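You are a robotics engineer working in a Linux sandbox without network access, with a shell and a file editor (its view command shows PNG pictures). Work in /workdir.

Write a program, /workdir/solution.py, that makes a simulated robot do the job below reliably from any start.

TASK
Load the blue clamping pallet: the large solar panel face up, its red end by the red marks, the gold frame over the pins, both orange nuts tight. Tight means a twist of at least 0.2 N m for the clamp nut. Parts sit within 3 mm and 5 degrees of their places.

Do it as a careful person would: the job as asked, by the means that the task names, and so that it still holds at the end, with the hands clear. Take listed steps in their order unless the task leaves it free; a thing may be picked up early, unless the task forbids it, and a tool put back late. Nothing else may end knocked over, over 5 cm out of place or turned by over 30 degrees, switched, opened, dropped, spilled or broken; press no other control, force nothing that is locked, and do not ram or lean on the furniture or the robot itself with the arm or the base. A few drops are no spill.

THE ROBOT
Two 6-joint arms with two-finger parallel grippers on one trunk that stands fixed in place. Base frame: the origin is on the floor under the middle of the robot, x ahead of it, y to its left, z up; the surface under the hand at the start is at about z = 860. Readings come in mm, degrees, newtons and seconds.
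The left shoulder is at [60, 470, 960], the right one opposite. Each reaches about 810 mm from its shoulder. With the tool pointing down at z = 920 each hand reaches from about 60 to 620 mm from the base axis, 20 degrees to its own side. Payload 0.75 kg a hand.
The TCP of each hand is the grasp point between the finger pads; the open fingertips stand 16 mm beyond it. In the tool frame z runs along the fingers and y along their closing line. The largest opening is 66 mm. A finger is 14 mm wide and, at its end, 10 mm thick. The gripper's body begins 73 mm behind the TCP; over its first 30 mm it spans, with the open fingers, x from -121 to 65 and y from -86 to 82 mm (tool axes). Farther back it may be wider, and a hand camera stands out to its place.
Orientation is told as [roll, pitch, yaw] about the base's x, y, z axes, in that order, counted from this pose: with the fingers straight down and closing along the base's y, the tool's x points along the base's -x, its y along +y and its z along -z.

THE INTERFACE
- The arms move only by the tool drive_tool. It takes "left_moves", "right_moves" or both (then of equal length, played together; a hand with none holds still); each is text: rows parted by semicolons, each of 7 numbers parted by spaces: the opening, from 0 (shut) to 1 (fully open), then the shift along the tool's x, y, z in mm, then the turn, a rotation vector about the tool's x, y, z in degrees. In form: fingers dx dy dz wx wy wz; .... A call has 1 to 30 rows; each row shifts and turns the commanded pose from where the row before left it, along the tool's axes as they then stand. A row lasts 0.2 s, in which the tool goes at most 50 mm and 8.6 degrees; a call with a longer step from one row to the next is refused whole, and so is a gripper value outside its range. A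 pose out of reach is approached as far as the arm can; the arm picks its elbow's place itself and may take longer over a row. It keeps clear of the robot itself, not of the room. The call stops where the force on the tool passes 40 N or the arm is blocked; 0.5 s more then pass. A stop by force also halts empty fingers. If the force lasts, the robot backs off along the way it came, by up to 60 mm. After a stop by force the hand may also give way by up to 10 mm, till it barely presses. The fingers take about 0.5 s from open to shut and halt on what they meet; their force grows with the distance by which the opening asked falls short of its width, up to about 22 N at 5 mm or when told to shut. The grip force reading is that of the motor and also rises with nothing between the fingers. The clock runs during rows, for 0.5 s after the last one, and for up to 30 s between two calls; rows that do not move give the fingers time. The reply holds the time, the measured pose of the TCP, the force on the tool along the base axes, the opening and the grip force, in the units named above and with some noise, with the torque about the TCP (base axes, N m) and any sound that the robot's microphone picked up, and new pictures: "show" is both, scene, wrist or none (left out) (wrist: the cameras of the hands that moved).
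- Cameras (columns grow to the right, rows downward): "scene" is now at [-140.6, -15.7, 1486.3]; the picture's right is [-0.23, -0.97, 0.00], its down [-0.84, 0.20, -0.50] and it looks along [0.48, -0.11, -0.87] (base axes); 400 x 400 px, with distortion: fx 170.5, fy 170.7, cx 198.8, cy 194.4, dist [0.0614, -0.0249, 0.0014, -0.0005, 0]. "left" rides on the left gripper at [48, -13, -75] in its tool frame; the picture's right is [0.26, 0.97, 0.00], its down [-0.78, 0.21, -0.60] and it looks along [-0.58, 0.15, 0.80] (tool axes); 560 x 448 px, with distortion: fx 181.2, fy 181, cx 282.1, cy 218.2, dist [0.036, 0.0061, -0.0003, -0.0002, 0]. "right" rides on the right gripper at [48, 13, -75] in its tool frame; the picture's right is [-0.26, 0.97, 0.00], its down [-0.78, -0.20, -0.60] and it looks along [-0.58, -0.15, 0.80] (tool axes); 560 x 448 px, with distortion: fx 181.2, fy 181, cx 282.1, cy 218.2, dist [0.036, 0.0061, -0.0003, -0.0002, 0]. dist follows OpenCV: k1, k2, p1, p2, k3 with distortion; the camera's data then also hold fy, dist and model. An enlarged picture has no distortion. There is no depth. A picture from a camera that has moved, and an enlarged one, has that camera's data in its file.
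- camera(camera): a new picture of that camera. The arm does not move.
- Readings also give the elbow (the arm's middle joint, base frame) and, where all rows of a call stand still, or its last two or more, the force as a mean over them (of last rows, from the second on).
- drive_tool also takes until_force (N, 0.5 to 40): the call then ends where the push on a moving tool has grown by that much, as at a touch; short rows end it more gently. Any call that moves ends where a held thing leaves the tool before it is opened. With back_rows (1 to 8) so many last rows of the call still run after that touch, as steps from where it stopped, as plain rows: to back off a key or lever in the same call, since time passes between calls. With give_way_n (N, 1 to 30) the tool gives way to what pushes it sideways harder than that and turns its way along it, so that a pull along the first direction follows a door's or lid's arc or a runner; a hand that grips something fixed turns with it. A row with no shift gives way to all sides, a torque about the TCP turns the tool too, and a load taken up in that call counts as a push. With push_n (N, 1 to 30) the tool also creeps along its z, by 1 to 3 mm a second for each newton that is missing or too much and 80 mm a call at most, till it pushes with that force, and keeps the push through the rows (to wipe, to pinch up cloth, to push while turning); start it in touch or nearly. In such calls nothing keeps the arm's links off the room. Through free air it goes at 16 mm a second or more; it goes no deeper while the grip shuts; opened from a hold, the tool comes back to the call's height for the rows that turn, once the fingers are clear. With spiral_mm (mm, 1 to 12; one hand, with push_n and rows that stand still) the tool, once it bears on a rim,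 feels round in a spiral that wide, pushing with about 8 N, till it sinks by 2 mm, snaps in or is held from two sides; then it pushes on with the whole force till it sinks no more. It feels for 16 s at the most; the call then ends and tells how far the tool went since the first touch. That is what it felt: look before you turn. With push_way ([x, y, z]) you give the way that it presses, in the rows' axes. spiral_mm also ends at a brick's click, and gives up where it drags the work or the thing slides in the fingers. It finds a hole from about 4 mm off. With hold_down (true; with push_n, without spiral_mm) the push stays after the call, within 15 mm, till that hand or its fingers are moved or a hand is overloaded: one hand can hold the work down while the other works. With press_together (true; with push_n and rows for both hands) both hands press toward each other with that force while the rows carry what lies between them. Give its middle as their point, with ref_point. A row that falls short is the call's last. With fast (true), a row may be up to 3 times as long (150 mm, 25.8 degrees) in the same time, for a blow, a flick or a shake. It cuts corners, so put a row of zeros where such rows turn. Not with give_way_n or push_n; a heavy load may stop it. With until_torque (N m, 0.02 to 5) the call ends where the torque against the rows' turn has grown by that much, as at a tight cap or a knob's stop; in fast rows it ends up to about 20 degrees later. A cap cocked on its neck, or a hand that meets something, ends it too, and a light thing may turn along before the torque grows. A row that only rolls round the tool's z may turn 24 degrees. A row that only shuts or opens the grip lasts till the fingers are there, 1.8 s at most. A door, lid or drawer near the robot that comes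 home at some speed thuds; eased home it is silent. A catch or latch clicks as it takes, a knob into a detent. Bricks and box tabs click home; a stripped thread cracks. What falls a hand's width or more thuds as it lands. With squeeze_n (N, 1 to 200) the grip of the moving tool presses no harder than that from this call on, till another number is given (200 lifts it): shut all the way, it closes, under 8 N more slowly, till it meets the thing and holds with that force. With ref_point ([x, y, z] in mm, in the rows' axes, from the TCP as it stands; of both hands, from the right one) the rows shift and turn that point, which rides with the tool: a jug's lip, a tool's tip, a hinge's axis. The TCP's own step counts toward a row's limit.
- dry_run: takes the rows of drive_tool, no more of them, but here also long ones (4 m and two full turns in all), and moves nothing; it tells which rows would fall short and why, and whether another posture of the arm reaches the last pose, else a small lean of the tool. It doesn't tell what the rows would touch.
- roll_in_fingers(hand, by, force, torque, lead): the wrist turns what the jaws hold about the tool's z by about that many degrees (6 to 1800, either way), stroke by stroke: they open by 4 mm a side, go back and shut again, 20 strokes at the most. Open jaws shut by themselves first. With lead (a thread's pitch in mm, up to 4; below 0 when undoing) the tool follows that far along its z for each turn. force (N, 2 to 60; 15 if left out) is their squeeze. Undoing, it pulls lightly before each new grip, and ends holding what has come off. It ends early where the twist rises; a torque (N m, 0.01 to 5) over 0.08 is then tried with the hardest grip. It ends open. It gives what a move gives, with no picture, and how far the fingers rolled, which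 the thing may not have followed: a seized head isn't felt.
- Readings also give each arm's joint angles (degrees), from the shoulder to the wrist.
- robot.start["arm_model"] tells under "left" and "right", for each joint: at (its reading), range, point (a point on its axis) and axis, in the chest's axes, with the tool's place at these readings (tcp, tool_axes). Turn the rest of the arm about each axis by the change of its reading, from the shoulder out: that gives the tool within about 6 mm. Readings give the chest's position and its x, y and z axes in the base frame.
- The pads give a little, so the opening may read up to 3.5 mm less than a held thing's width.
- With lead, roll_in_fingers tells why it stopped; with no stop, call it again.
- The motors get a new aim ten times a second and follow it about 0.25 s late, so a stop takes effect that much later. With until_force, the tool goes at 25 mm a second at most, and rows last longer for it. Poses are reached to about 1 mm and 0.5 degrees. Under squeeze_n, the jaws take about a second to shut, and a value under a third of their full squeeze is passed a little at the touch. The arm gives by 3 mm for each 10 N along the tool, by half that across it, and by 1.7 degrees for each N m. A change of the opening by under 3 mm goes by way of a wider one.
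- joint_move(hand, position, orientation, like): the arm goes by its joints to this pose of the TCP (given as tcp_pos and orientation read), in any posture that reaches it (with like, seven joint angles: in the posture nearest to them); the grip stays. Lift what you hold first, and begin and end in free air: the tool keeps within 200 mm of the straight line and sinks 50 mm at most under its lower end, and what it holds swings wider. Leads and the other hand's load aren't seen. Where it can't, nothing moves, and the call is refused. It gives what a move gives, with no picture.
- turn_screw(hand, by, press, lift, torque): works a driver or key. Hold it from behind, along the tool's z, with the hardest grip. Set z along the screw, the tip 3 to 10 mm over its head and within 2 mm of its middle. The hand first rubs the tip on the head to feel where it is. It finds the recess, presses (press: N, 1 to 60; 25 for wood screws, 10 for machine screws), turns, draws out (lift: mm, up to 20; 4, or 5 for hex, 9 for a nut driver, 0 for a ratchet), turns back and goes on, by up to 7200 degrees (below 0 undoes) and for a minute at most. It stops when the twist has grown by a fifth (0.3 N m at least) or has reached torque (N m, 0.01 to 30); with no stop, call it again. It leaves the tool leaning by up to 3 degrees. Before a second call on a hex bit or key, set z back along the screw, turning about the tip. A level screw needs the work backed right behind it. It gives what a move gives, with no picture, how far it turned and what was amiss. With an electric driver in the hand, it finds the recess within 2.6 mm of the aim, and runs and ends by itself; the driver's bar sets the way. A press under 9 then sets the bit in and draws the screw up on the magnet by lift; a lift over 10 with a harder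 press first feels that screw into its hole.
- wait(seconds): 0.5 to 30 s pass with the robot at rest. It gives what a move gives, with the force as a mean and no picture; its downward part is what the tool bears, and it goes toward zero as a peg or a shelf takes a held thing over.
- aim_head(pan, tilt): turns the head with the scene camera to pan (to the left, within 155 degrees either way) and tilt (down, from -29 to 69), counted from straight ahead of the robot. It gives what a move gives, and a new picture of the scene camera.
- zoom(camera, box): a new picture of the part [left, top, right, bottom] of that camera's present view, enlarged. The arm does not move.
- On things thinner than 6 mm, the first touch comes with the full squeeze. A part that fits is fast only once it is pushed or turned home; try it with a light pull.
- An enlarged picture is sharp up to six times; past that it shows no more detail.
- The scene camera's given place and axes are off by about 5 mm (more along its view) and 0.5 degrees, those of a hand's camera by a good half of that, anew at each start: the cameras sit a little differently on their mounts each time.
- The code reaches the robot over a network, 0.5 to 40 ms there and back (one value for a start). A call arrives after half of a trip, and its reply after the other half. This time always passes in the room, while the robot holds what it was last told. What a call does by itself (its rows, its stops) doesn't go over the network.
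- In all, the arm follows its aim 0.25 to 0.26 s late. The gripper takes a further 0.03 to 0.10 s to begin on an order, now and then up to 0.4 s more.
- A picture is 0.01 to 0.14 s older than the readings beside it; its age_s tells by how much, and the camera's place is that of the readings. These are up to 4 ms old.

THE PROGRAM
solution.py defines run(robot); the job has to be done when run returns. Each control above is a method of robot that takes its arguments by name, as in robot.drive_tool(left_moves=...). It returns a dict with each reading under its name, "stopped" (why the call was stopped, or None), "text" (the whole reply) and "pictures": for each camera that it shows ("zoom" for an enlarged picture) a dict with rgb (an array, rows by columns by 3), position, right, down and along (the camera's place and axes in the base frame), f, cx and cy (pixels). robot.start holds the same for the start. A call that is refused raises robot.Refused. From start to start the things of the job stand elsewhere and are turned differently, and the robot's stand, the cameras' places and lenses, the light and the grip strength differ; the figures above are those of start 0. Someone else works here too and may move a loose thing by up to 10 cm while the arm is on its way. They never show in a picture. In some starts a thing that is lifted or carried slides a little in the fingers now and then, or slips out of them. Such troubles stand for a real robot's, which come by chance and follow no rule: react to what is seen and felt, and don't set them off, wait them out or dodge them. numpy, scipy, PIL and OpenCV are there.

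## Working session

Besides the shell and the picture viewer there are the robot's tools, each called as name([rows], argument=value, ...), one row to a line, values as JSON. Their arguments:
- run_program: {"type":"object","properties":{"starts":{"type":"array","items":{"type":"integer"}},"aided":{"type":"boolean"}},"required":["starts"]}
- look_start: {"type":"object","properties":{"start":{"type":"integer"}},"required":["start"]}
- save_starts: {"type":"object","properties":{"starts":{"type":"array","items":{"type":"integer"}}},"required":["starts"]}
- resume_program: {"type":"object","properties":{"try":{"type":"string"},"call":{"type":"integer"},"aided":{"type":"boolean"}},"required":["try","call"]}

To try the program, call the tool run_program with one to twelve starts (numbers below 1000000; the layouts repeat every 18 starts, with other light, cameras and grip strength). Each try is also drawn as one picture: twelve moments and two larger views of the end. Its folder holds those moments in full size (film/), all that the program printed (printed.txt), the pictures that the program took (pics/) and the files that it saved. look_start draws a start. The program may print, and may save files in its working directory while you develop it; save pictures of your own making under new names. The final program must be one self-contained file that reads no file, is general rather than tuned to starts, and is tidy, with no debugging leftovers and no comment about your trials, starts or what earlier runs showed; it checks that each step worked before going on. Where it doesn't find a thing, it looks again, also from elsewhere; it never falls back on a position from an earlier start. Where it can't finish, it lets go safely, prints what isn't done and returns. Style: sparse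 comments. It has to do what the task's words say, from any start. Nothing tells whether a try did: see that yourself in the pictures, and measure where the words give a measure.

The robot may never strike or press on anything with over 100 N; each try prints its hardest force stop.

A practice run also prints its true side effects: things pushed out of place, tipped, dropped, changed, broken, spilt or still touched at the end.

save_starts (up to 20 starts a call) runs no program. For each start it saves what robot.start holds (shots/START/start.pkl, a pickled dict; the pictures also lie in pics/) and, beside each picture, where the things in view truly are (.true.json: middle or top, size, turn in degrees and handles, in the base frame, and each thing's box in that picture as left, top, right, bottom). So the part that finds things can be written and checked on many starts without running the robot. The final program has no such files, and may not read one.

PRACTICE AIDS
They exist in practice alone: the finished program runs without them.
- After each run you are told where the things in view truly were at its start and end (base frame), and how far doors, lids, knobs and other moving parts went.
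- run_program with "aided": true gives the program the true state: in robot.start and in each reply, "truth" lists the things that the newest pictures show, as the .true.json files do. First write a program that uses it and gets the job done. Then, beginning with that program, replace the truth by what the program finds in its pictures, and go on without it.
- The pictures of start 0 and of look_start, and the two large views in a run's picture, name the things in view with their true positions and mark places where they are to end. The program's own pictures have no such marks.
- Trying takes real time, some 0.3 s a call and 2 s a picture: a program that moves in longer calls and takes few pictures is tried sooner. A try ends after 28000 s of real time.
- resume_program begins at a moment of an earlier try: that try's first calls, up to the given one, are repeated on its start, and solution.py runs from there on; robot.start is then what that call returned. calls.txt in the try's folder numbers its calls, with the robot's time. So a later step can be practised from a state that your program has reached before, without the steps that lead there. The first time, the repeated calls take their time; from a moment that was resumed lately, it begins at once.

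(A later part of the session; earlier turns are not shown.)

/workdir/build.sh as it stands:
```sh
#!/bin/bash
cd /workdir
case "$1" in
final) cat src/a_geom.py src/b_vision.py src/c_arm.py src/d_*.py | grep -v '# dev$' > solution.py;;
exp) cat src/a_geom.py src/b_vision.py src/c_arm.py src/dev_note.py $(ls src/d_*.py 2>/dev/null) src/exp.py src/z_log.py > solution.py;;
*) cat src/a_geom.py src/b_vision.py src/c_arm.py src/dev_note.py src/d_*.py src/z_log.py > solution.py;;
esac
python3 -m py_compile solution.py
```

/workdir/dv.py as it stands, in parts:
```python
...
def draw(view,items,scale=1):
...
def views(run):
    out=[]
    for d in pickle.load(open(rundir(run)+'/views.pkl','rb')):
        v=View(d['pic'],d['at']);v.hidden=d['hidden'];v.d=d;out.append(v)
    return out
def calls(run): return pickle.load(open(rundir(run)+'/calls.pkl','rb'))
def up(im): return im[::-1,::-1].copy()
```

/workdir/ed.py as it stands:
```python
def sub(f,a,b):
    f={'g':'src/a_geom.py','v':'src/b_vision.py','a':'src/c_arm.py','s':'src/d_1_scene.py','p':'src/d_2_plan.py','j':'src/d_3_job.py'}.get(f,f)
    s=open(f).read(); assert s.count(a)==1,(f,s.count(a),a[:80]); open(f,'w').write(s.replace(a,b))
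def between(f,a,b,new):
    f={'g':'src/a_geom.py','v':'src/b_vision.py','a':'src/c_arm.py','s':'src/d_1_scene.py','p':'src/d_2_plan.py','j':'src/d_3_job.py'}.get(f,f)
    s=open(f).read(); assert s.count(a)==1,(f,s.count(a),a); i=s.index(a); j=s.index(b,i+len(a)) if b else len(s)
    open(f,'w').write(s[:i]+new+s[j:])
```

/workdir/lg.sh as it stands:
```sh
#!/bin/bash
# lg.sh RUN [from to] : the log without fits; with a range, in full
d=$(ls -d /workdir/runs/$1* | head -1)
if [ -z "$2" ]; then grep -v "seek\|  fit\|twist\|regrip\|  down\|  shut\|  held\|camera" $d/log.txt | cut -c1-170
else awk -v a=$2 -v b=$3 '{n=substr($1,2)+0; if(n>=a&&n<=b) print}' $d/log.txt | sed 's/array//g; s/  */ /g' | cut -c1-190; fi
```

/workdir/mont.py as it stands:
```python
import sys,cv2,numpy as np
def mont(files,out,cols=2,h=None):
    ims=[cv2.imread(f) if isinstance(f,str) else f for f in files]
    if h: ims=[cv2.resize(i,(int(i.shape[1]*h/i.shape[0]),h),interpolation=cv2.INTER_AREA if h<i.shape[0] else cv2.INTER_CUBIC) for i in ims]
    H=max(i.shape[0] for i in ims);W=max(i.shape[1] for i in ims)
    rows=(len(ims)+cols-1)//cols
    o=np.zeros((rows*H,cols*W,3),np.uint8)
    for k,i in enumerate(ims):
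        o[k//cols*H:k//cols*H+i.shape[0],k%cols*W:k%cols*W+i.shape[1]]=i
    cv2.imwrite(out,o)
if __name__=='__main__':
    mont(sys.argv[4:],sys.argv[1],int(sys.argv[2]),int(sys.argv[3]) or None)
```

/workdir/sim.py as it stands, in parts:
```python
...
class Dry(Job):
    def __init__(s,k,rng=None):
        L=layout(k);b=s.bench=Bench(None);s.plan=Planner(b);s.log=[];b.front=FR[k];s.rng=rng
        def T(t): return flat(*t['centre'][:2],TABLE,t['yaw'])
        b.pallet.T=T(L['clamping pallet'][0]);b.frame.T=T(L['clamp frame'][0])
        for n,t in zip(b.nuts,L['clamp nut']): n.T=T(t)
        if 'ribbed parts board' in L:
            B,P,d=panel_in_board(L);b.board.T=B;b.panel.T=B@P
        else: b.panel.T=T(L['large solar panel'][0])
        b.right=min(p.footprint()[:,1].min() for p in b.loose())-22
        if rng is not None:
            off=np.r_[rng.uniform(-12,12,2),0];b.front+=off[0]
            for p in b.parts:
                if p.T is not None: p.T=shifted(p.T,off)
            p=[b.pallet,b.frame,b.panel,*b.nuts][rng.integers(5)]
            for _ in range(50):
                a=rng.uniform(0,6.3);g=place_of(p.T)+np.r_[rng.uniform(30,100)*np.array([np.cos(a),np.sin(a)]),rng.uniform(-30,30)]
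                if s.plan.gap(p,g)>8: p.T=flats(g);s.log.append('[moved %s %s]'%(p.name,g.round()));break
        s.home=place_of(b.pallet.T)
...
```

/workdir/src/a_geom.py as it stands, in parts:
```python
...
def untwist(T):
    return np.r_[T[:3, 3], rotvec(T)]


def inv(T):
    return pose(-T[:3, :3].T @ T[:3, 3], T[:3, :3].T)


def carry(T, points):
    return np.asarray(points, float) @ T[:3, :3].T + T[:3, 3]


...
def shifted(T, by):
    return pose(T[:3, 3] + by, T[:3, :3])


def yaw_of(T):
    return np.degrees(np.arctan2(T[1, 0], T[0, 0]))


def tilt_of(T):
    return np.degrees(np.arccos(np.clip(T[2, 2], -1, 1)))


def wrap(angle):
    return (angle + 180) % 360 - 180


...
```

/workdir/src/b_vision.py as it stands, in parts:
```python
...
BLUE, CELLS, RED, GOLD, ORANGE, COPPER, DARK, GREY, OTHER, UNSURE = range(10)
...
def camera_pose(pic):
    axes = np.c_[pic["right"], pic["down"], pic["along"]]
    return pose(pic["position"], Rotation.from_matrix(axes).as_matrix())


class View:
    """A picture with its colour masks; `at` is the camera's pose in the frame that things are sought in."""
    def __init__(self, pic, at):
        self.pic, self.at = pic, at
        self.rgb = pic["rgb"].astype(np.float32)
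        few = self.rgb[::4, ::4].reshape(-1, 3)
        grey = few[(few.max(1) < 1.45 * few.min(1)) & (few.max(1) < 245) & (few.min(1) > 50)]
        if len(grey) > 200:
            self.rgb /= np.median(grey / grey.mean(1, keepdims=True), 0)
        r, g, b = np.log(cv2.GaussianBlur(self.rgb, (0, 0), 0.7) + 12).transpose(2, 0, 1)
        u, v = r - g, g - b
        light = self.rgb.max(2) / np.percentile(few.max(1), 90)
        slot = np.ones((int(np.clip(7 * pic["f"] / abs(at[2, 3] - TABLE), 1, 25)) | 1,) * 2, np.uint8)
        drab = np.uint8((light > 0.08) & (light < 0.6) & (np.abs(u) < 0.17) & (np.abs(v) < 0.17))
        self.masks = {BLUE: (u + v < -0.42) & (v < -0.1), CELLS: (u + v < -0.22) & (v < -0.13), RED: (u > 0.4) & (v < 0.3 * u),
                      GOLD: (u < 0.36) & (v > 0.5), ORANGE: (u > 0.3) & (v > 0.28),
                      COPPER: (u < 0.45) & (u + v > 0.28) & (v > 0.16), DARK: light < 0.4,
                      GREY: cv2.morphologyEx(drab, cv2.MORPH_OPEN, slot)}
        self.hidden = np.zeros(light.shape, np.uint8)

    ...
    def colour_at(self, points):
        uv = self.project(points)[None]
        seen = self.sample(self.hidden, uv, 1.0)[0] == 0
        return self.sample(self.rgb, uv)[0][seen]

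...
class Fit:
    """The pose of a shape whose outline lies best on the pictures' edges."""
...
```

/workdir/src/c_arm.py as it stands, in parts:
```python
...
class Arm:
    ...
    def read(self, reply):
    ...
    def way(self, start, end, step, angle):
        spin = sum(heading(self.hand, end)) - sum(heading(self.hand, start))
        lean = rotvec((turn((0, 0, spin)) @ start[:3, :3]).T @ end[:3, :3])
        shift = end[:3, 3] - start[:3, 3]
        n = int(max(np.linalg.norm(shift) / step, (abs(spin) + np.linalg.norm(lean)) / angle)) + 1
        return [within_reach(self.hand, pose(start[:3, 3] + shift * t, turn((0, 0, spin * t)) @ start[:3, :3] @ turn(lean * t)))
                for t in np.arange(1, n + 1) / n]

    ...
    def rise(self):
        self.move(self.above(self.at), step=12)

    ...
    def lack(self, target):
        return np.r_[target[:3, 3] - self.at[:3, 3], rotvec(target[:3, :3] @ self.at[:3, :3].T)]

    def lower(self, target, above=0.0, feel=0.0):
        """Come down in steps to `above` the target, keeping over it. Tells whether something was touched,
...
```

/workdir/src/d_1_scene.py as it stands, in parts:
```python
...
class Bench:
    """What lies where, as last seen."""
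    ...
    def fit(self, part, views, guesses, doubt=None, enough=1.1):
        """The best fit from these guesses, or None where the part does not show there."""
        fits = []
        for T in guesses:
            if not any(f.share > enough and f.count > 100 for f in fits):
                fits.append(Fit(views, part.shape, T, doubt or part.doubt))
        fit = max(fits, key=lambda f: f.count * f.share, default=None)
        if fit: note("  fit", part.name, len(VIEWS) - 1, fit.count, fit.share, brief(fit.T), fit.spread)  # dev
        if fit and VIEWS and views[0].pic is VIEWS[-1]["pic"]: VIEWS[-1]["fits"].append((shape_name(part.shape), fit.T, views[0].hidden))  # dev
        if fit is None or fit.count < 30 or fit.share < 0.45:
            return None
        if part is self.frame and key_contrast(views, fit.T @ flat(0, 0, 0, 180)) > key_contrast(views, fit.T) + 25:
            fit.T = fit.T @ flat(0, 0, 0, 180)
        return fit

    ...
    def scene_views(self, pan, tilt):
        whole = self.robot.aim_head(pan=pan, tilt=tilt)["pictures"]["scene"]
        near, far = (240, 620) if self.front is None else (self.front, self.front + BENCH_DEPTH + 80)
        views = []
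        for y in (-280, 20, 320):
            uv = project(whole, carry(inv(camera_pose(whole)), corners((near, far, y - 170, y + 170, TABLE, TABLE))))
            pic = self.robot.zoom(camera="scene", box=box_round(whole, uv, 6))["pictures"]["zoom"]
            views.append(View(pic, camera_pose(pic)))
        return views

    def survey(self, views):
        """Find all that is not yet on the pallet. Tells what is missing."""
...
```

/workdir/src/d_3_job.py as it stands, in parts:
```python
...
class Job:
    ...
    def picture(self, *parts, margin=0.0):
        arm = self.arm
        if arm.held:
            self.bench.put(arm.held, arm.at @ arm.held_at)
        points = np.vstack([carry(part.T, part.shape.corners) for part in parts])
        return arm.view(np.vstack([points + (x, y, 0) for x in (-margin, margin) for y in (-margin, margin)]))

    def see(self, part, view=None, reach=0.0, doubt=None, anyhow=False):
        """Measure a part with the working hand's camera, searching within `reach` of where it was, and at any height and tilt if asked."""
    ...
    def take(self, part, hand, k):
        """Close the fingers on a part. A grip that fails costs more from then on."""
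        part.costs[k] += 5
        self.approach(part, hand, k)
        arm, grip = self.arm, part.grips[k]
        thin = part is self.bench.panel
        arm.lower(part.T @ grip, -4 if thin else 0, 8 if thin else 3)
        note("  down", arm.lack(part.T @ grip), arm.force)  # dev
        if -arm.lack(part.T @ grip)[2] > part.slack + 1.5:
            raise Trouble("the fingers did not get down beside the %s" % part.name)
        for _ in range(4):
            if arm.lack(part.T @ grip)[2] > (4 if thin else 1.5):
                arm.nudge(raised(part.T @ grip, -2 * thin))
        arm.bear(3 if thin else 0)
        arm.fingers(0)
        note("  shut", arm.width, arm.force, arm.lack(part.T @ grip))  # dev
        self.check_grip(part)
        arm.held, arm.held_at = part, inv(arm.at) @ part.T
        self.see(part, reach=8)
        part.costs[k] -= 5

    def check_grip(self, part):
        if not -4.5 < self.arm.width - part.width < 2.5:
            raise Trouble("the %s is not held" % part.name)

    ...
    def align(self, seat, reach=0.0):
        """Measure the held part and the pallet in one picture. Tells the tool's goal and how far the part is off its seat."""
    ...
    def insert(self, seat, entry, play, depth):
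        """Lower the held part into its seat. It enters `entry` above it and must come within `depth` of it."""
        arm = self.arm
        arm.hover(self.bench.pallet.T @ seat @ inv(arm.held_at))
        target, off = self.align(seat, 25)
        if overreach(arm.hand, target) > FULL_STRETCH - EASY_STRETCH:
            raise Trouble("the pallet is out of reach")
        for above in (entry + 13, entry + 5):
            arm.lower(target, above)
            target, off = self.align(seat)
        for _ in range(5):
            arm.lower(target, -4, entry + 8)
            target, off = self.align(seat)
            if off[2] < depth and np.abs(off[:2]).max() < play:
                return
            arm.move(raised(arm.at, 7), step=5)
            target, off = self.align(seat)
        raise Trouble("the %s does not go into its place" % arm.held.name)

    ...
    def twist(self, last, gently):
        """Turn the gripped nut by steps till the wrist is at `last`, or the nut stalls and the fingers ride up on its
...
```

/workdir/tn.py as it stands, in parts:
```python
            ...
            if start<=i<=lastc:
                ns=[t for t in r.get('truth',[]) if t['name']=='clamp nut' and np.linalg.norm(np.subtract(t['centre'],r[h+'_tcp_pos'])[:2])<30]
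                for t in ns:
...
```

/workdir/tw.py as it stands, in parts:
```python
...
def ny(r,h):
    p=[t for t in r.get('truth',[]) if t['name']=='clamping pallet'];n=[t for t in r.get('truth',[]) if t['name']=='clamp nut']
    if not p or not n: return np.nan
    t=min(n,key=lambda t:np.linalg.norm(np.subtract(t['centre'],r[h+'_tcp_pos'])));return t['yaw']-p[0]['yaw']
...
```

View /workdir/tmp/a.png

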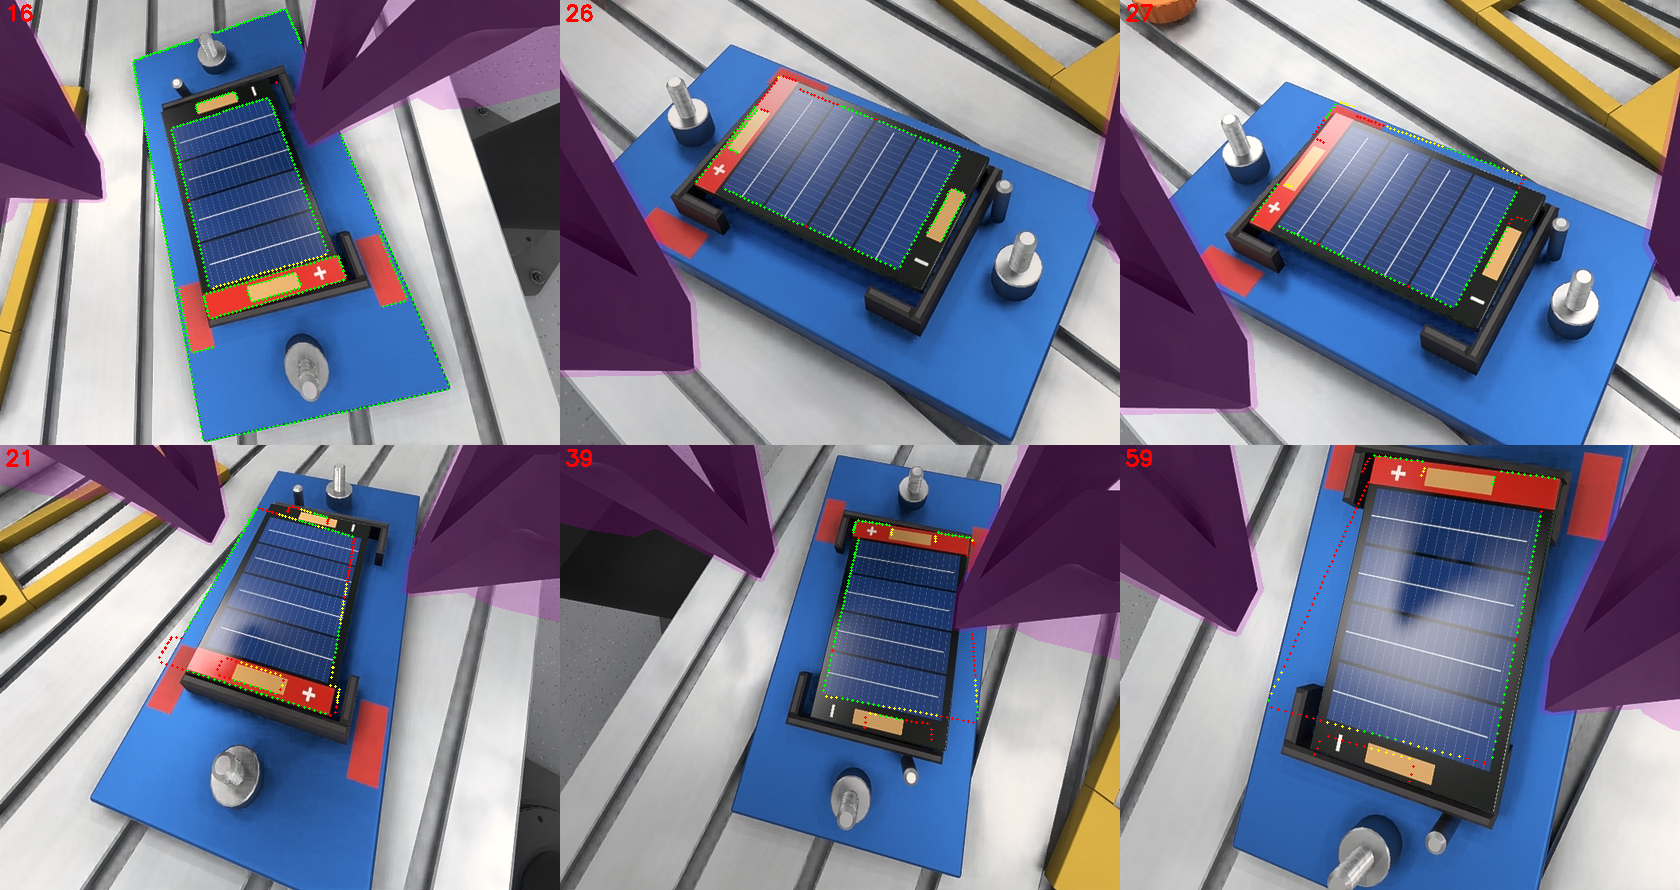

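```bash
cd /workdir && cat > tc.py <<'EOF'
# colours of cells / pallet in wrist views with good fits
exec(open('dv.py').read())
import os
cs,bs=[],[]
for d in sorted(glob.glob('runs/039*')+glob.glob('runs/04*')):
    if not os.path.exists(d+'/views.pkl'): continue
    c,b=[],[]
    for v in views(d[5:])[:60:2]:
        for n,T,h in v.d['fits']:
            v.hidden=h
            if n=='PANEL': c.append(v.colour_at(carry(T,[(x,y,3) for x in np.arange(-27,28,3.3) for y in (-19,-17,17,19)])))
            if n=='PALLET': b.append(v.colour_at(carry(T,[(x,y,10) for x in (-75,-20,-10,0,10,20,60,75) for y in (-39,39)])))
    def st(a):
        r,g,bl=np.log(np.vstack(a)+12).T;u,w=r-g,g-bl
        return 'u %s u+v %s v %s'%(np.percentile(u,(2,50,98)).round(2),np.percentile(u+w,(50,90,98)).round(2),np.percentile(w,(50,90,98)).round(2))
    print(d[5:],'cells',st(c),'| blue',st(b)[:24])
EOF
python3 tc.py
```

```text
039_start19 cells u [-0.63 -0.34  0.13] u+v [-0.82  0.03  0.13] v [-0.46  0.    0.01] | blue u [-0.64 -0.61 -0.16] u+
039_start21 cells u [-0.6  -0.23 -0.02] u+v [-0.66 -0.23 -0.12] v [-0.42 -0.17 -0.09] | blue u [-0.61 -0.57 -0.46] u+
039_start22 cells u [-0.42 -0.17 -0.  ] u+v [-0.51 -0.21 -0.07] v [-0.35 -0.14 -0.07] | blue u [-0.6  -0.53 -0.37] u+
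039_start25 cells u [-0.64 -0.4  -0.05] u+v [-0.93 -0.57 -0.16] v [-0.53 -0.36 -0.11] | blue u [-0.63 -0.61 -0.53] u+
039_start26 cells u [-0.63 -0.38  0.  ] u+v [-0.89 -0.03  0.01] v [-0.51 -0.02  0.01] | blue u [-0.64 -0.61 -0.51] u+
039_start33 cells u [-0.58 -0.28  0.  ] u+v [-0.74 -0.19 -0.08] v [-0.46 -0.15 -0.07] | blue u [-0.63 -0.59 -0.49] u+
040_start18 cells u [-0.67 -0.31 -0.04] u+v [-0.78 -0.28 -0.14] v [-0.48 -0.2  -0.1 ] | blue u [-0.63 -0.6  -0.48] u+
040_start31 cells u [-0.59 -0.26 -0.02] u+v [-0.7  -0.24 -0.11] v [-0.44 -0.17 -0.08] | blue u [-0.62 -0.57 -0.47] u+
040_start5 cells u [-0.6  -0.28 -0.04] u+v [-0.72 -0.29 -0.17] v [-0.45 -0.22 -0.12] | blue u [-0.63 -0.61 -0.49] u+
041_start20 cells u [-0.34 -0.17 -0.01] u+v [-0.52 -0.19 -0.06] v [-0.35 -0.14 -0.06] | blue u [-0.62 -0.56 -0.3 ] u+
041_start23 cells u [-0.43 -0.21 -0.07] u+v [-0.61 -0.39 -0.2 ] v [-0.4  -0.28 -0.14] | blue u [-0.62 -0.58 -0.37] u+
041_start31 cells u [-0.58 -0.25 -0.02] u+v [-0.68 -0.2  -0.12] v [-0.44 -0.15 -0.09] | blue u [-0.61 -0.59 -0.49] u+
041_start36 cells u [-0.67 -0.32 -0.01] u+v [-0.81 -0.17 -0.09] v [-0.48 -0.14 -0.08] | blue u [-0.64 -0.61 -0.5 ] u+
042_start27 cells u [-0.43 -0.23  0.01] u+v [-0.65 -0.11 -0.01] v [-0.42 -0.1  -0.01] | blue u [-0.62 -0.57 -0.38] u+
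042_start31 cells u [-0.58 -0.24 -0.01] u+v [-0.67 -0.17 -0.1 ] v [-0.42 -0.13 -0.08] | blue u [-0.63 -0.59 -0.51] u+
042_start34 cells u [-0.44 -0.25 -0.02] u+v [-0.69 -0.26 -0.13] v [-0.44 -0.19 -0.08] | blue u [-0.61 -0.57 -0.44] u+
042_start37 cells u [-0.62 -0.31 -0.01] u+v [-0.79 -0.17 -0.01] v [-0.47 -0.12  0.01] | blue u [-0.63 -0.6  -0.01] u+
042_start40 cells u [-0.4  -0.14  0.01] u+v [-0.48 -0.14 -0.03] v [-0.33 -0.11 -0.04] | blue u [-0.61 -0.54 -0.31] u+
042_start44 cells u [-0.64 -0.34 -0.02] u+v [-0.85 -0.21 -0.08] v [-0.5  -0.16 -0.04] | blue u [-0.63 -0.6  -0.51] u+
```

```bash
cd /workdir && sed -i "s|return 'u %s u+v.*|k=w<-0.2;return 'ratio %s'%np.percentile((u/w)[k],(2,10,50,90,98)).round(2)|; s/\[:24\]//" tc.py && python3 tc.py | head -12
```

```text
039_start19 cells ratio [0.46 0.61 1.19 1.3  1.34] | blue ratio [0.53 0.61 1.24 1.32 1.35]
039_start21 cells ratio [0.3  0.39 0.6  0.88 1.15] | blue ratio [0.98 1.04 1.14 1.18 1.2 ]
039_start22 cells ratio [0.33 0.42 0.5  0.72 0.79] | blue ratio [0.83 0.99 1.12 1.23 1.26]
039_start25 cells ratio [0.46 0.6  0.78 1.01 1.09] | blue ratio [1.13 1.16 1.23 1.28 1.32]
039_start26 cells ratio [0.35 0.49 0.81 1.   1.09] | blue ratio [1.09 1.15 1.23 1.31 1.34]
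039_start33 cells ratio [0.32 0.47 0.65 0.89 1.04] | blue ratio [1.06 1.11 1.22 1.29 1.31]
040_start18 cells ratio [0.37 0.48 0.67 1.02 1.13] | blue ratio [1.06 1.13 1.21 1.27 1.29]
040_start31 cells ratio [0.34 0.43 0.62 0.93 1.  ] | blue ratio [1.01 1.06 1.17 1.22 1.24]
040_start5 cells ratio [0.28 0.39 0.66 0.88 1.04] | blue ratio [1.04 1.1  1.23 1.28 1.3 ]
041_start20 cells ratio [0.26 0.37 0.5  0.64 0.68] | blue ratio [0.76 0.96 1.13 1.23 1.27]
041_start23 cells ratio [0.38 0.42 0.54 0.73 0.81] | blue ratio [0.9  1.08 1.18 1.24 1.26]
041_start31 cells ratio [0.34 0.42 0.62 0.93 1.  ] | blue ratio [1.01 1.1  1.18 1.22 1.26]
```

```bash
cd /workdir && cat > tr.py <<'EOF'
# regression of wrist fits: refit each stored fit from a disturbed pose; share and pose change
exec(open('dv.py').read())
def note(*a): pass
import os
rng=np.random.default_rng(0);b=Bench(None);names=sys.argv[1].split(',');out=[]
P={'PANEL':b.panel,'FRAME':b.frame,'NUT':b.nuts[0]}
for d in sorted(glob.glob('runs/039*')+glob.glob('runs/04*')):
    if not os.path.exists(d+'/views.pkl'): continue
    rows=[]
    for k,v in enumerate(views(d[5:])):
        for n,T,h in v.d['fits']:
            if n not in names or len(rows)>13: continue
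            v.hidden=h;part=P.get(n,b.pallet);part.shape=eval(n)
            g=T@twist(rng.normal(size=6)*(1,1,1,.7,.7,.7))
            f=b.fit(part,[v],[g])
            rows.append((k,)+((f.share,np.abs(untwist(inv(T)@f.T)).max()) if f else (0,99)))
    r=np.array(rows);print(d[5:],'share %.2f'%r[:,1].mean(),'odd',[(int(k),round(s,2),round(e,1)) for k,s,e in rows if e>1.5 or s<.6])
EOF
python3 tr.py PANEL > tmp/old.txt; python3 - <<'EOF'
from ed import *
sub('v','CELLS: (u + v < -0.22) & (v < -0.13), RED: (u > 0.4) & (v < 0.3 * u),\n                      GOLD','CELLS: (u + v < -0.16) & (v < -0.1) & (u > 1.05 * v),\n                      RED: (u > 0.4) & (v < 0.3 * u), GOLD')
sub('s','''        """The best fit from these guesses, or None where the part does not show there."""
        fits = []
''','''        """The best fit from these guesses, or None where the part does not show there. The first is also tried at close range."""
        fits = [Fit(views, part.shape, T, doubt or part.doubt, (6, 4, 3, 3)) for T in guesses[:1]]
''')
sub('s','''        if fit is None or fit.count < 30 or fit.share < 0.45:
''','''        if fit is None or fit.count < 30 or fit.share < (0.3 if np.abs(untwist(inv(part.T) @ fit.T)).max() < 2.5 else 0.45):
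''') if 0 else 0
EOF
python3 tr.py PANEL > tmp/new.txt; cat tmp/old.txt | sed 's/np.float64//g' | cut -c1-150; echo; cat tmp/new.txt | sed 's/np.float64//g'| cut -c1-150
```

```text
039_start19 share 0.49 odd [(16, 0, 99), (19, 0, 99), (22, 0, 99), (25, 0, 99), (28, 0, 99), (31, 0, 99), (32, 0.46, (0.2))]
039_start21 share 0.83 odd [(5, 1.0, (8.7)), (9, 1.0, (8.8)), (12, 0, 99), (13, 0.46, (0.5))]
039_start22 share 0.95 odd []
039_start25 share 0.91 odd []
039_start26 share 0.85 odd [(8, 0, 99)]
039_start33 share 0.92 odd []
040_start18 share 0.85 odd []
040_start31 share 0.88 odd []
040_start5 share 0.97 odd []
041_start20 share 0.89 odd []
041_start23 share 0.86 odd [(7, 0, 99)]
041_start31 share 0.88 odd []
041_start36 share 0.89 odd [(16, 0.55, (6.4))]
042_start27 share 0.91 odd []
042_start31 share 0.86 odd []
042_start34 share 0.93 odd []
042_start37 share 0.84 odd [(21, 0.53, (4.4)), (22, 0.51, (2.3))]
042_start40 share 0.87 odd [(10, 0, 99)]
042_start44 share 0.94 odd []

039_start19 share 0.47 odd [(16, 0, 99), (19, 0, 99), (22, 0, 99), (25, 0, 99), (28, 0, 99), (31, 0, 99), (32, 0, 99)]
039_start21 share 0.93 odd [(5, 1.0, (8.7)), (9, 1.0, (8.8))]
039_start22 share 0.96 odd []
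039_start25 share 0.91 odd []
039_start26 share 0.85 odd [(8, 0, 99)]
039_start33 share 0.93 odd []
040_start18 share 0.85 odd []
040_start31 share 0.88 odd []
040_start5 share 0.97 odd []
041_start20 share 0.92 odd []
041_start23 share 0.85 odd [(7, 0, 99)]
041_start31 share 0.88 odd []
041_start36 share 0.91 odd []
042_start27 share 0.92 odd []
042_start31 share 0.86 odd []
042_start34 share 0.95 odd []
042_start37 share 0.85 odd [(21, 0.55, (0.2)), (22, 0.5, (2.2))]
042_start40 share 0.93 odd []
042_start44 share 0.95 odd []
```

```bash
cd /workdir && python3 - <<'EOF'
exec(open('dv.py').read())
ims=[]
for run,k in (('039_start19',16),('039_start19',32),('039_start21',5),('039_start26',8),('041_start23',7),('042_start37',21)):
    v=views(run)[k];im=up(draw(v,[(eval(n),T,h) for n,T,h in v.d['fits']]));ims.append(im)
mont(ims,'/workdir/tmp/a.png',3)
EOF
./lg.sh 039_start26 30 40 | cut -c1-150; grep -n "fit panel [678] " runs/041_start23/log.txt | cut -c1-120; grep "fit panel [4-9] " runs/039_start21/log.txt | cut -c1-120
```

```text
#37 fit panel 8 0 0.0 [ 456.22 -281.49 7.92 97.99 -12.2 -4.67] [15. 15. 15. 12. 12. 8.]
#37 TROUBLE the panel is not where it was
31:#22   fit panel 7 32 0.12 [ 312.91 -171.24    9.95  121.19  -13.24  -12.21] [0.5  2.11 2.   4.15 2.16 1.71]
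38:#30   fit panel 7 243 0.91 [ 289.88 -177.13   -1.02  108.1    -0.     -0.57] [4.38 5.44 9.14 2.34 1.75 1.  ]
#18   fit panel 4 108 1.0 [ 307.06 -325.33   13.82   59.54   12.31   -1.03] [1.14 1.48 1.46 0.73 0.71 0.64]
#19   fit panel 5 94 0.44 [ 299.47 -327.07   23.88   62.28   13.24   -5.34] [1.54 2.85 2.29 1.65 1.38 1.57]
#27   fit panel 5 305 0.71 [ 295.7  -318.19   17.94   61.21   12.22   -0.3 ] [0.16 2.75 1.83 3.7  1.09 0.52]
#32   fit panel 8 150 0.99 [ 306.22 -324.71   13.77   59.49   12.28   -1.07] [1.01 1.33 1.33 0.61 0.66 0.57]
#33   fit panel 9 94 0.44 [ 299.14 -327.27   24.06   62.1    13.35   -5.3 ] [1.42 2.68 2.17 1.62 1.34 1.51]
#41   fit panel 9 305 0.71 [ 295.45 -318.     18.28   61.22   12.25   -0.3 ] [0.16 2.74 1.83 3.7  1.11 0.52]
```

View /workdir/tmp/a.png

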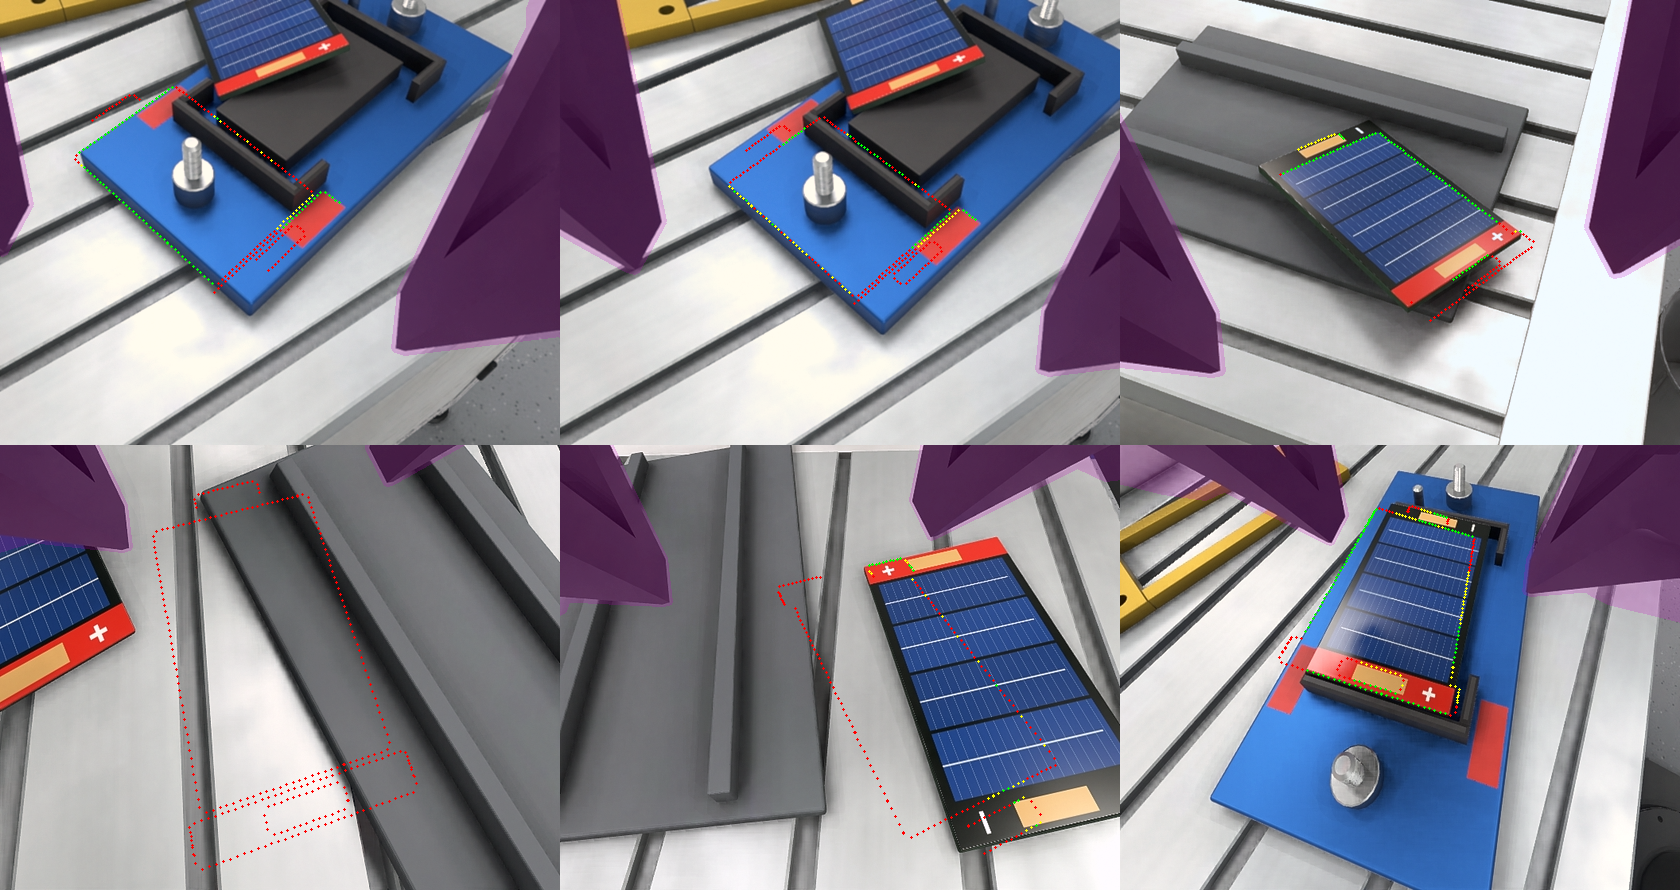

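```bash
cd /workdir && cat > sa.py <<'EOF'
# sa.py [RUN..]: all surveys of stored aided runs against the truth
exec(open('dv.py').read())
def note(*a): pass
import os
N={'pallet':'clamping pallet','frame':'clamp frame','panel':'large solar panel','nut':'clamp nut','board':'ribbed parts board'}
runs=sys.argv[1:] or [d[5:] for d in sorted(glob.glob('runs/039*')+glob.glob('runs/04*')) if os.path.exists(d+'/calls.pkl')]
for run in runs:
    c=calls(run);idx=[i for i,(n,k,r) in enumerate(c) if n=='aim_head'];last=None
    for i in idx:
        tr=[t for j in range(i,i+4) for t in c[j][2].get('truth',[])]
        pan=[t for t in tr if t['name']==N['panel']];pal=[t for t in tr if t['name']==N['pallet']]
        if not pan or not pal: continue
        if np.linalg.norm(np.subtract(pan[0]['centre'],pal[0]['centre']))<2.5: break
        if last is not None and np.linalg.norm(np.subtract(pan[0]['centre'],last))<3: continue
        last=pan[0]['centre']
        vs=[View(p,camera_pose(p)) for p in [c[j][2]['pictures']['zoom'] for j in range(i+1,i+4)]];b=Bench(None);m=b.survey(vs);out=[]
        for p in b.parts[:3]:
            if p.T is not None:
                t=min([t for t in tr if t['name']==N[p.name]],key=lambda t:np.hypot(*(t['centre'][:2]-p.T[:2,3])))
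                out.append('%s %s yaw %d tilt %d/%d'%(p.name,np.round(p.T[:3,3]-t['centre']+(0,0,{'pallet':18,'frame':4,'panel':1.5}[p.name])).astype(int),wrap(yaw_of(p.T)-t['yaw']+(180 if p.name=='panel' else 0)),tilt_of(p.T),t['tilt']))
        print(run,i,[p.name for p in m],' | '.join(out))
EOF
python3 sa.py | cut -c1-170
```

```text
039_start19 7 [] pallet [  4 -15   0] yaw 0 tilt 0/0 | frame [  4 -15   0] yaw 0 tilt 0/0 | panel [  3 -15   4] yaw 178 tilt 14/19
039_start19 50 [] pallet [  4 -15   0] yaw 0 tilt 0/0 | frame [  5 -15   1] yaw 0 tilt 0/0 | panel [ -3 -14   2] yaw -177 tilt 18/20
039_start21 7 [] pallet [-11   6   1] yaw 0 tilt 0/0 | frame [-11   7   1] yaw 0 tilt 0/0 | panel [-13   5   5] yaw -179 tilt 12/13
039_start22 17 [] pallet [ 0 14  0] yaw 0 tilt 0/0 | frame [ 1 15  1] yaw 0 tilt 0/0 | panel [ 7 12 -5] yaw -179 tilt 12/12
039_start25 7 [] pallet [10 -3  0] yaw 0 tilt 0/0 | frame [ 9 -3  1] yaw 0 tilt 0/0 | panel [11 -4  5] yaw 179 tilt 3/0
039_start26 12 [] pallet [ 8  5 -1] yaw 0 tilt 0/0 | frame [8 5 0] yaw 0 tilt 0/0 | panel [16  1 -9] yaw 179 tilt 14/13
039_start26 42 [] pallet [ 8  5 -1] yaw 0 tilt 0/0 | frame [8 5 0] yaw 0 tilt 0/0 | panel [6 6 1] yaw -178 tilt 3/0
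039_start33 10 [] pallet [-1  0  1] yaw 0 tilt 0/0 | frame [-1  1  1] yaw 0 tilt 0/0 | panel [ 0 -2  0] yaw 179 tilt 6/9
039_start33 56 [] pallet [-1  0  1] yaw 0 tilt 0/0 | frame [-1  1  1] yaw 0 tilt 0/0 | panel [-3  0  3] yaw 179 tilt 0/0
040_start18 7 [] pallet [ 1 -2  0] yaw 0 tilt 0/0 | frame [-1 -2  0] yaw 0 tilt 0/0 | panel [ 2 -4  2] yaw 179 tilt 22/22
040_start31 10 [] pallet [3 1 0] yaw 0 tilt 0/0 | frame [2 1 1] yaw 0 tilt 0/0 | panel [10 -3 -6] yaw 179 tilt 1/0
040_start5 7 [] pallet [-1 10 -1] yaw 0 tilt 0/0 | frame [-4  9  0] yaw 0 tilt 0/0 | panel [ 7  9 -5] yaw -178 tilt 15/14
041_start20 10 [] pallet [ 9  3 -1] yaw 0 tilt 0/0 | frame [7 2 0] yaw 0 tilt 0/0 | panel [12  3 -3] yaw -179 tilt 3/3
041_start23 7 [] pallet [3 6 0] yaw 0 tilt 0/0 | frame [4 6 1] yaw 0 tilt 0/0 | panel [ 7  5 -2] yaw -179 tilt 15/14
041_start23 27 [] pallet [3 6 0] yaw 0 tilt 0/0 | frame [4 6 1] yaw 0 tilt 0/0 | panel [ 5  6 -1] yaw -179 tilt 0/0
041_start31 10 [] pallet [3 1 0] yaw 0 tilt 0/0 | frame [2 1 1] yaw 0 tilt 0/0 | panel [10 -2 -6] yaw 179 tilt 1/0
041_start36 7 [] pallet [5 7 0] yaw 1 tilt 0/0 | frame [3 8 0] yaw 0 tilt 0/0 | panel [ 8  6 -2] yaw 179 tilt 21/22
042_start27 7 [] pallet [-5  2  0] yaw 0 tilt 0/0 | frame [-5  2  0] yaw 0 tilt 0/0 | panel [-1  1 -3] yaw -179 tilt 13/12
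042_start31 7 [] pallet [3 1 0] yaw 0 tilt 0/0 | frame [2 1 1] yaw 0 tilt 0/0 | panel [10 -2 -6] yaw 179 tilt 1/0
042_start34 7 [] pallet [-1  2  0] yaw 0 tilt 0/0 | frame [-1  3  1] yaw 0 tilt 0/0 | panel [-1  1  0] yaw 179 tilt 10/11
042_start37 7 [] pallet [ 0 -1  0] yaw 0 tilt 0/0 | frame [-1  0  0] yaw 0 tilt 0/0 | panel [ 2 -1  3] yaw 179 tilt 13/19
042_start37 118 [] pallet [ 0 -1  0] yaw 0 tilt 0/0 | frame [0 0 0] yaw 0 tilt 0/0 | panel [ 2 -1 -1] yaw -179 tilt 2/4
042_start37 279 [] pallet [ 0 -1  0] yaw 0 tilt 0/0 | frame [0 0 0] yaw 0 tilt 0/0 | panel [ 14   1 -13] yaw 179 tilt 1/5
042_start40 17 [] pallet [ 6  0 -1] yaw 0 tilt 0/0 | frame [ 5 -1  0] yaw 0 tilt 0/0 | panel [15 -2 -7] yaw -179 tilt 12/12
042_start40 93 [] pallet [ 6  0 -1] yaw 0 tilt 0/0 | frame [ 5 -1  0] yaw 0 tilt 0/0 | panel [ 9  1 -2] yaw 178 tilt 3/0
042_start44 17 [] pallet [-4  3  0] yaw 0 tilt 0/0 | frame [-4  4  1] yaw 0 tilt 0/0 | panel [  6  -3 -10] yaw 179 tilt 13/13
```

```bash
cd /workdir && python3 - <<'EOF'
from ed import *
sub('j','''        self.see(part, reach=8)
        part.costs[k] -= 5
''','''        part.costs[k] -= 5
''')
sub('j','''        arm = self.arm
        arm.rise()
        self.check_grip(arm.held)
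        self.see(arm.held)
''','''        arm = self.arm
        with contextlib.suppress(Trouble):
            self.see(arm.held, reach=8)
        arm.rise()
        self.check_grip(arm.held)
        self.see(arm.held)
''')
sub('j','''        """Lower the held part into its seat. It enters `entry` above it and must come within `depth` of it."""
        arm = self.arm
''','''        """Lower the held part into its seat. It enters `entry` above it and must come within `depth` of it.
        Where it lands beside the seat, the next try is aimed that much the other way."""
        arm, lead = self.arm, np.zeros(3)
''')
sub('j','''        for _ in range(5):
            arm.lower(target, -4, entry + 8)
            target, off = self.align(seat)
            if off[2] < depth and np.abs(off[:2]).max() < play:
                return
''','''        for _ in range(7):
            arm.lower(shifted(target, lead), -4, entry + 8)
            target, off = self.align(seat)
            if off[2] < depth and np.abs(off[:2]).max() < play:
                return
            lead[:2] = np.clip(lead[:2] + 0.8 * arm.lack(target)[:2], -3, 3)
''')
EOF
./build.sh; ./lg.sh 042_start27 280 312 | cut -c1-140;  ./lg.sh 042_start37 560 567 | cut -c1-140; grep TROUBLE runs/042_start44/log.txt | tail -3 | cut -c1-100
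```

```text
#284 fit nut 67 93 0.65 [489.74 445.68 -0.62 0. 0.09 0.07] [0.21 0.21 0.51 0.2 0.2 0.2 ]
#289 fit nut 68 104 0.72 [490.34 445.2 0.26 0. 0.09 0.07] [0.14 0.14 0.32 0.2 0.2 0.2 ]
#293 down [-0.21 -0.04 0.37 -0.03 0.22 0.11] [4.6 1. 4.5]
#295 shut 23.6 [-0.3 0.1 0.9] [-0.07 -0.05 1.13 -0.04 0.12 0.11]
#296 seek nut [(0.36, ([488.34, 441.2 , 0.26, 0. ]))]
#296 fit nut 69 55 0.57 [490.13 444.99 0.48 0. 0.09 0.07] [0.2 0.17 0.43 0.2 0.2 0.2 ]
#298 fit nut 70 38 0.38 [487.83 445.36 46.08 0.06 0.98 -0.08] [0.3 0.35 0.99 0.2 0.2 0.2 ]
#298 TROUBLE the nut is not where it was
#298 LAY [484. 394.99 0. 0.06 0. -0. ]
#567 fit pallet 122 81 0.41 [ 410.17 93.1 0.07 -109.16 0.06 0.2 ] [0.34 0.62 0.85 0.47 0.48 0.48]
#567 TROUBLE the pallet is not where it was
#410 TROUBLE the frame is not held
#518 TROUBLE the nut is not where it was
#556 TROUBLE the nut is not where it was
```

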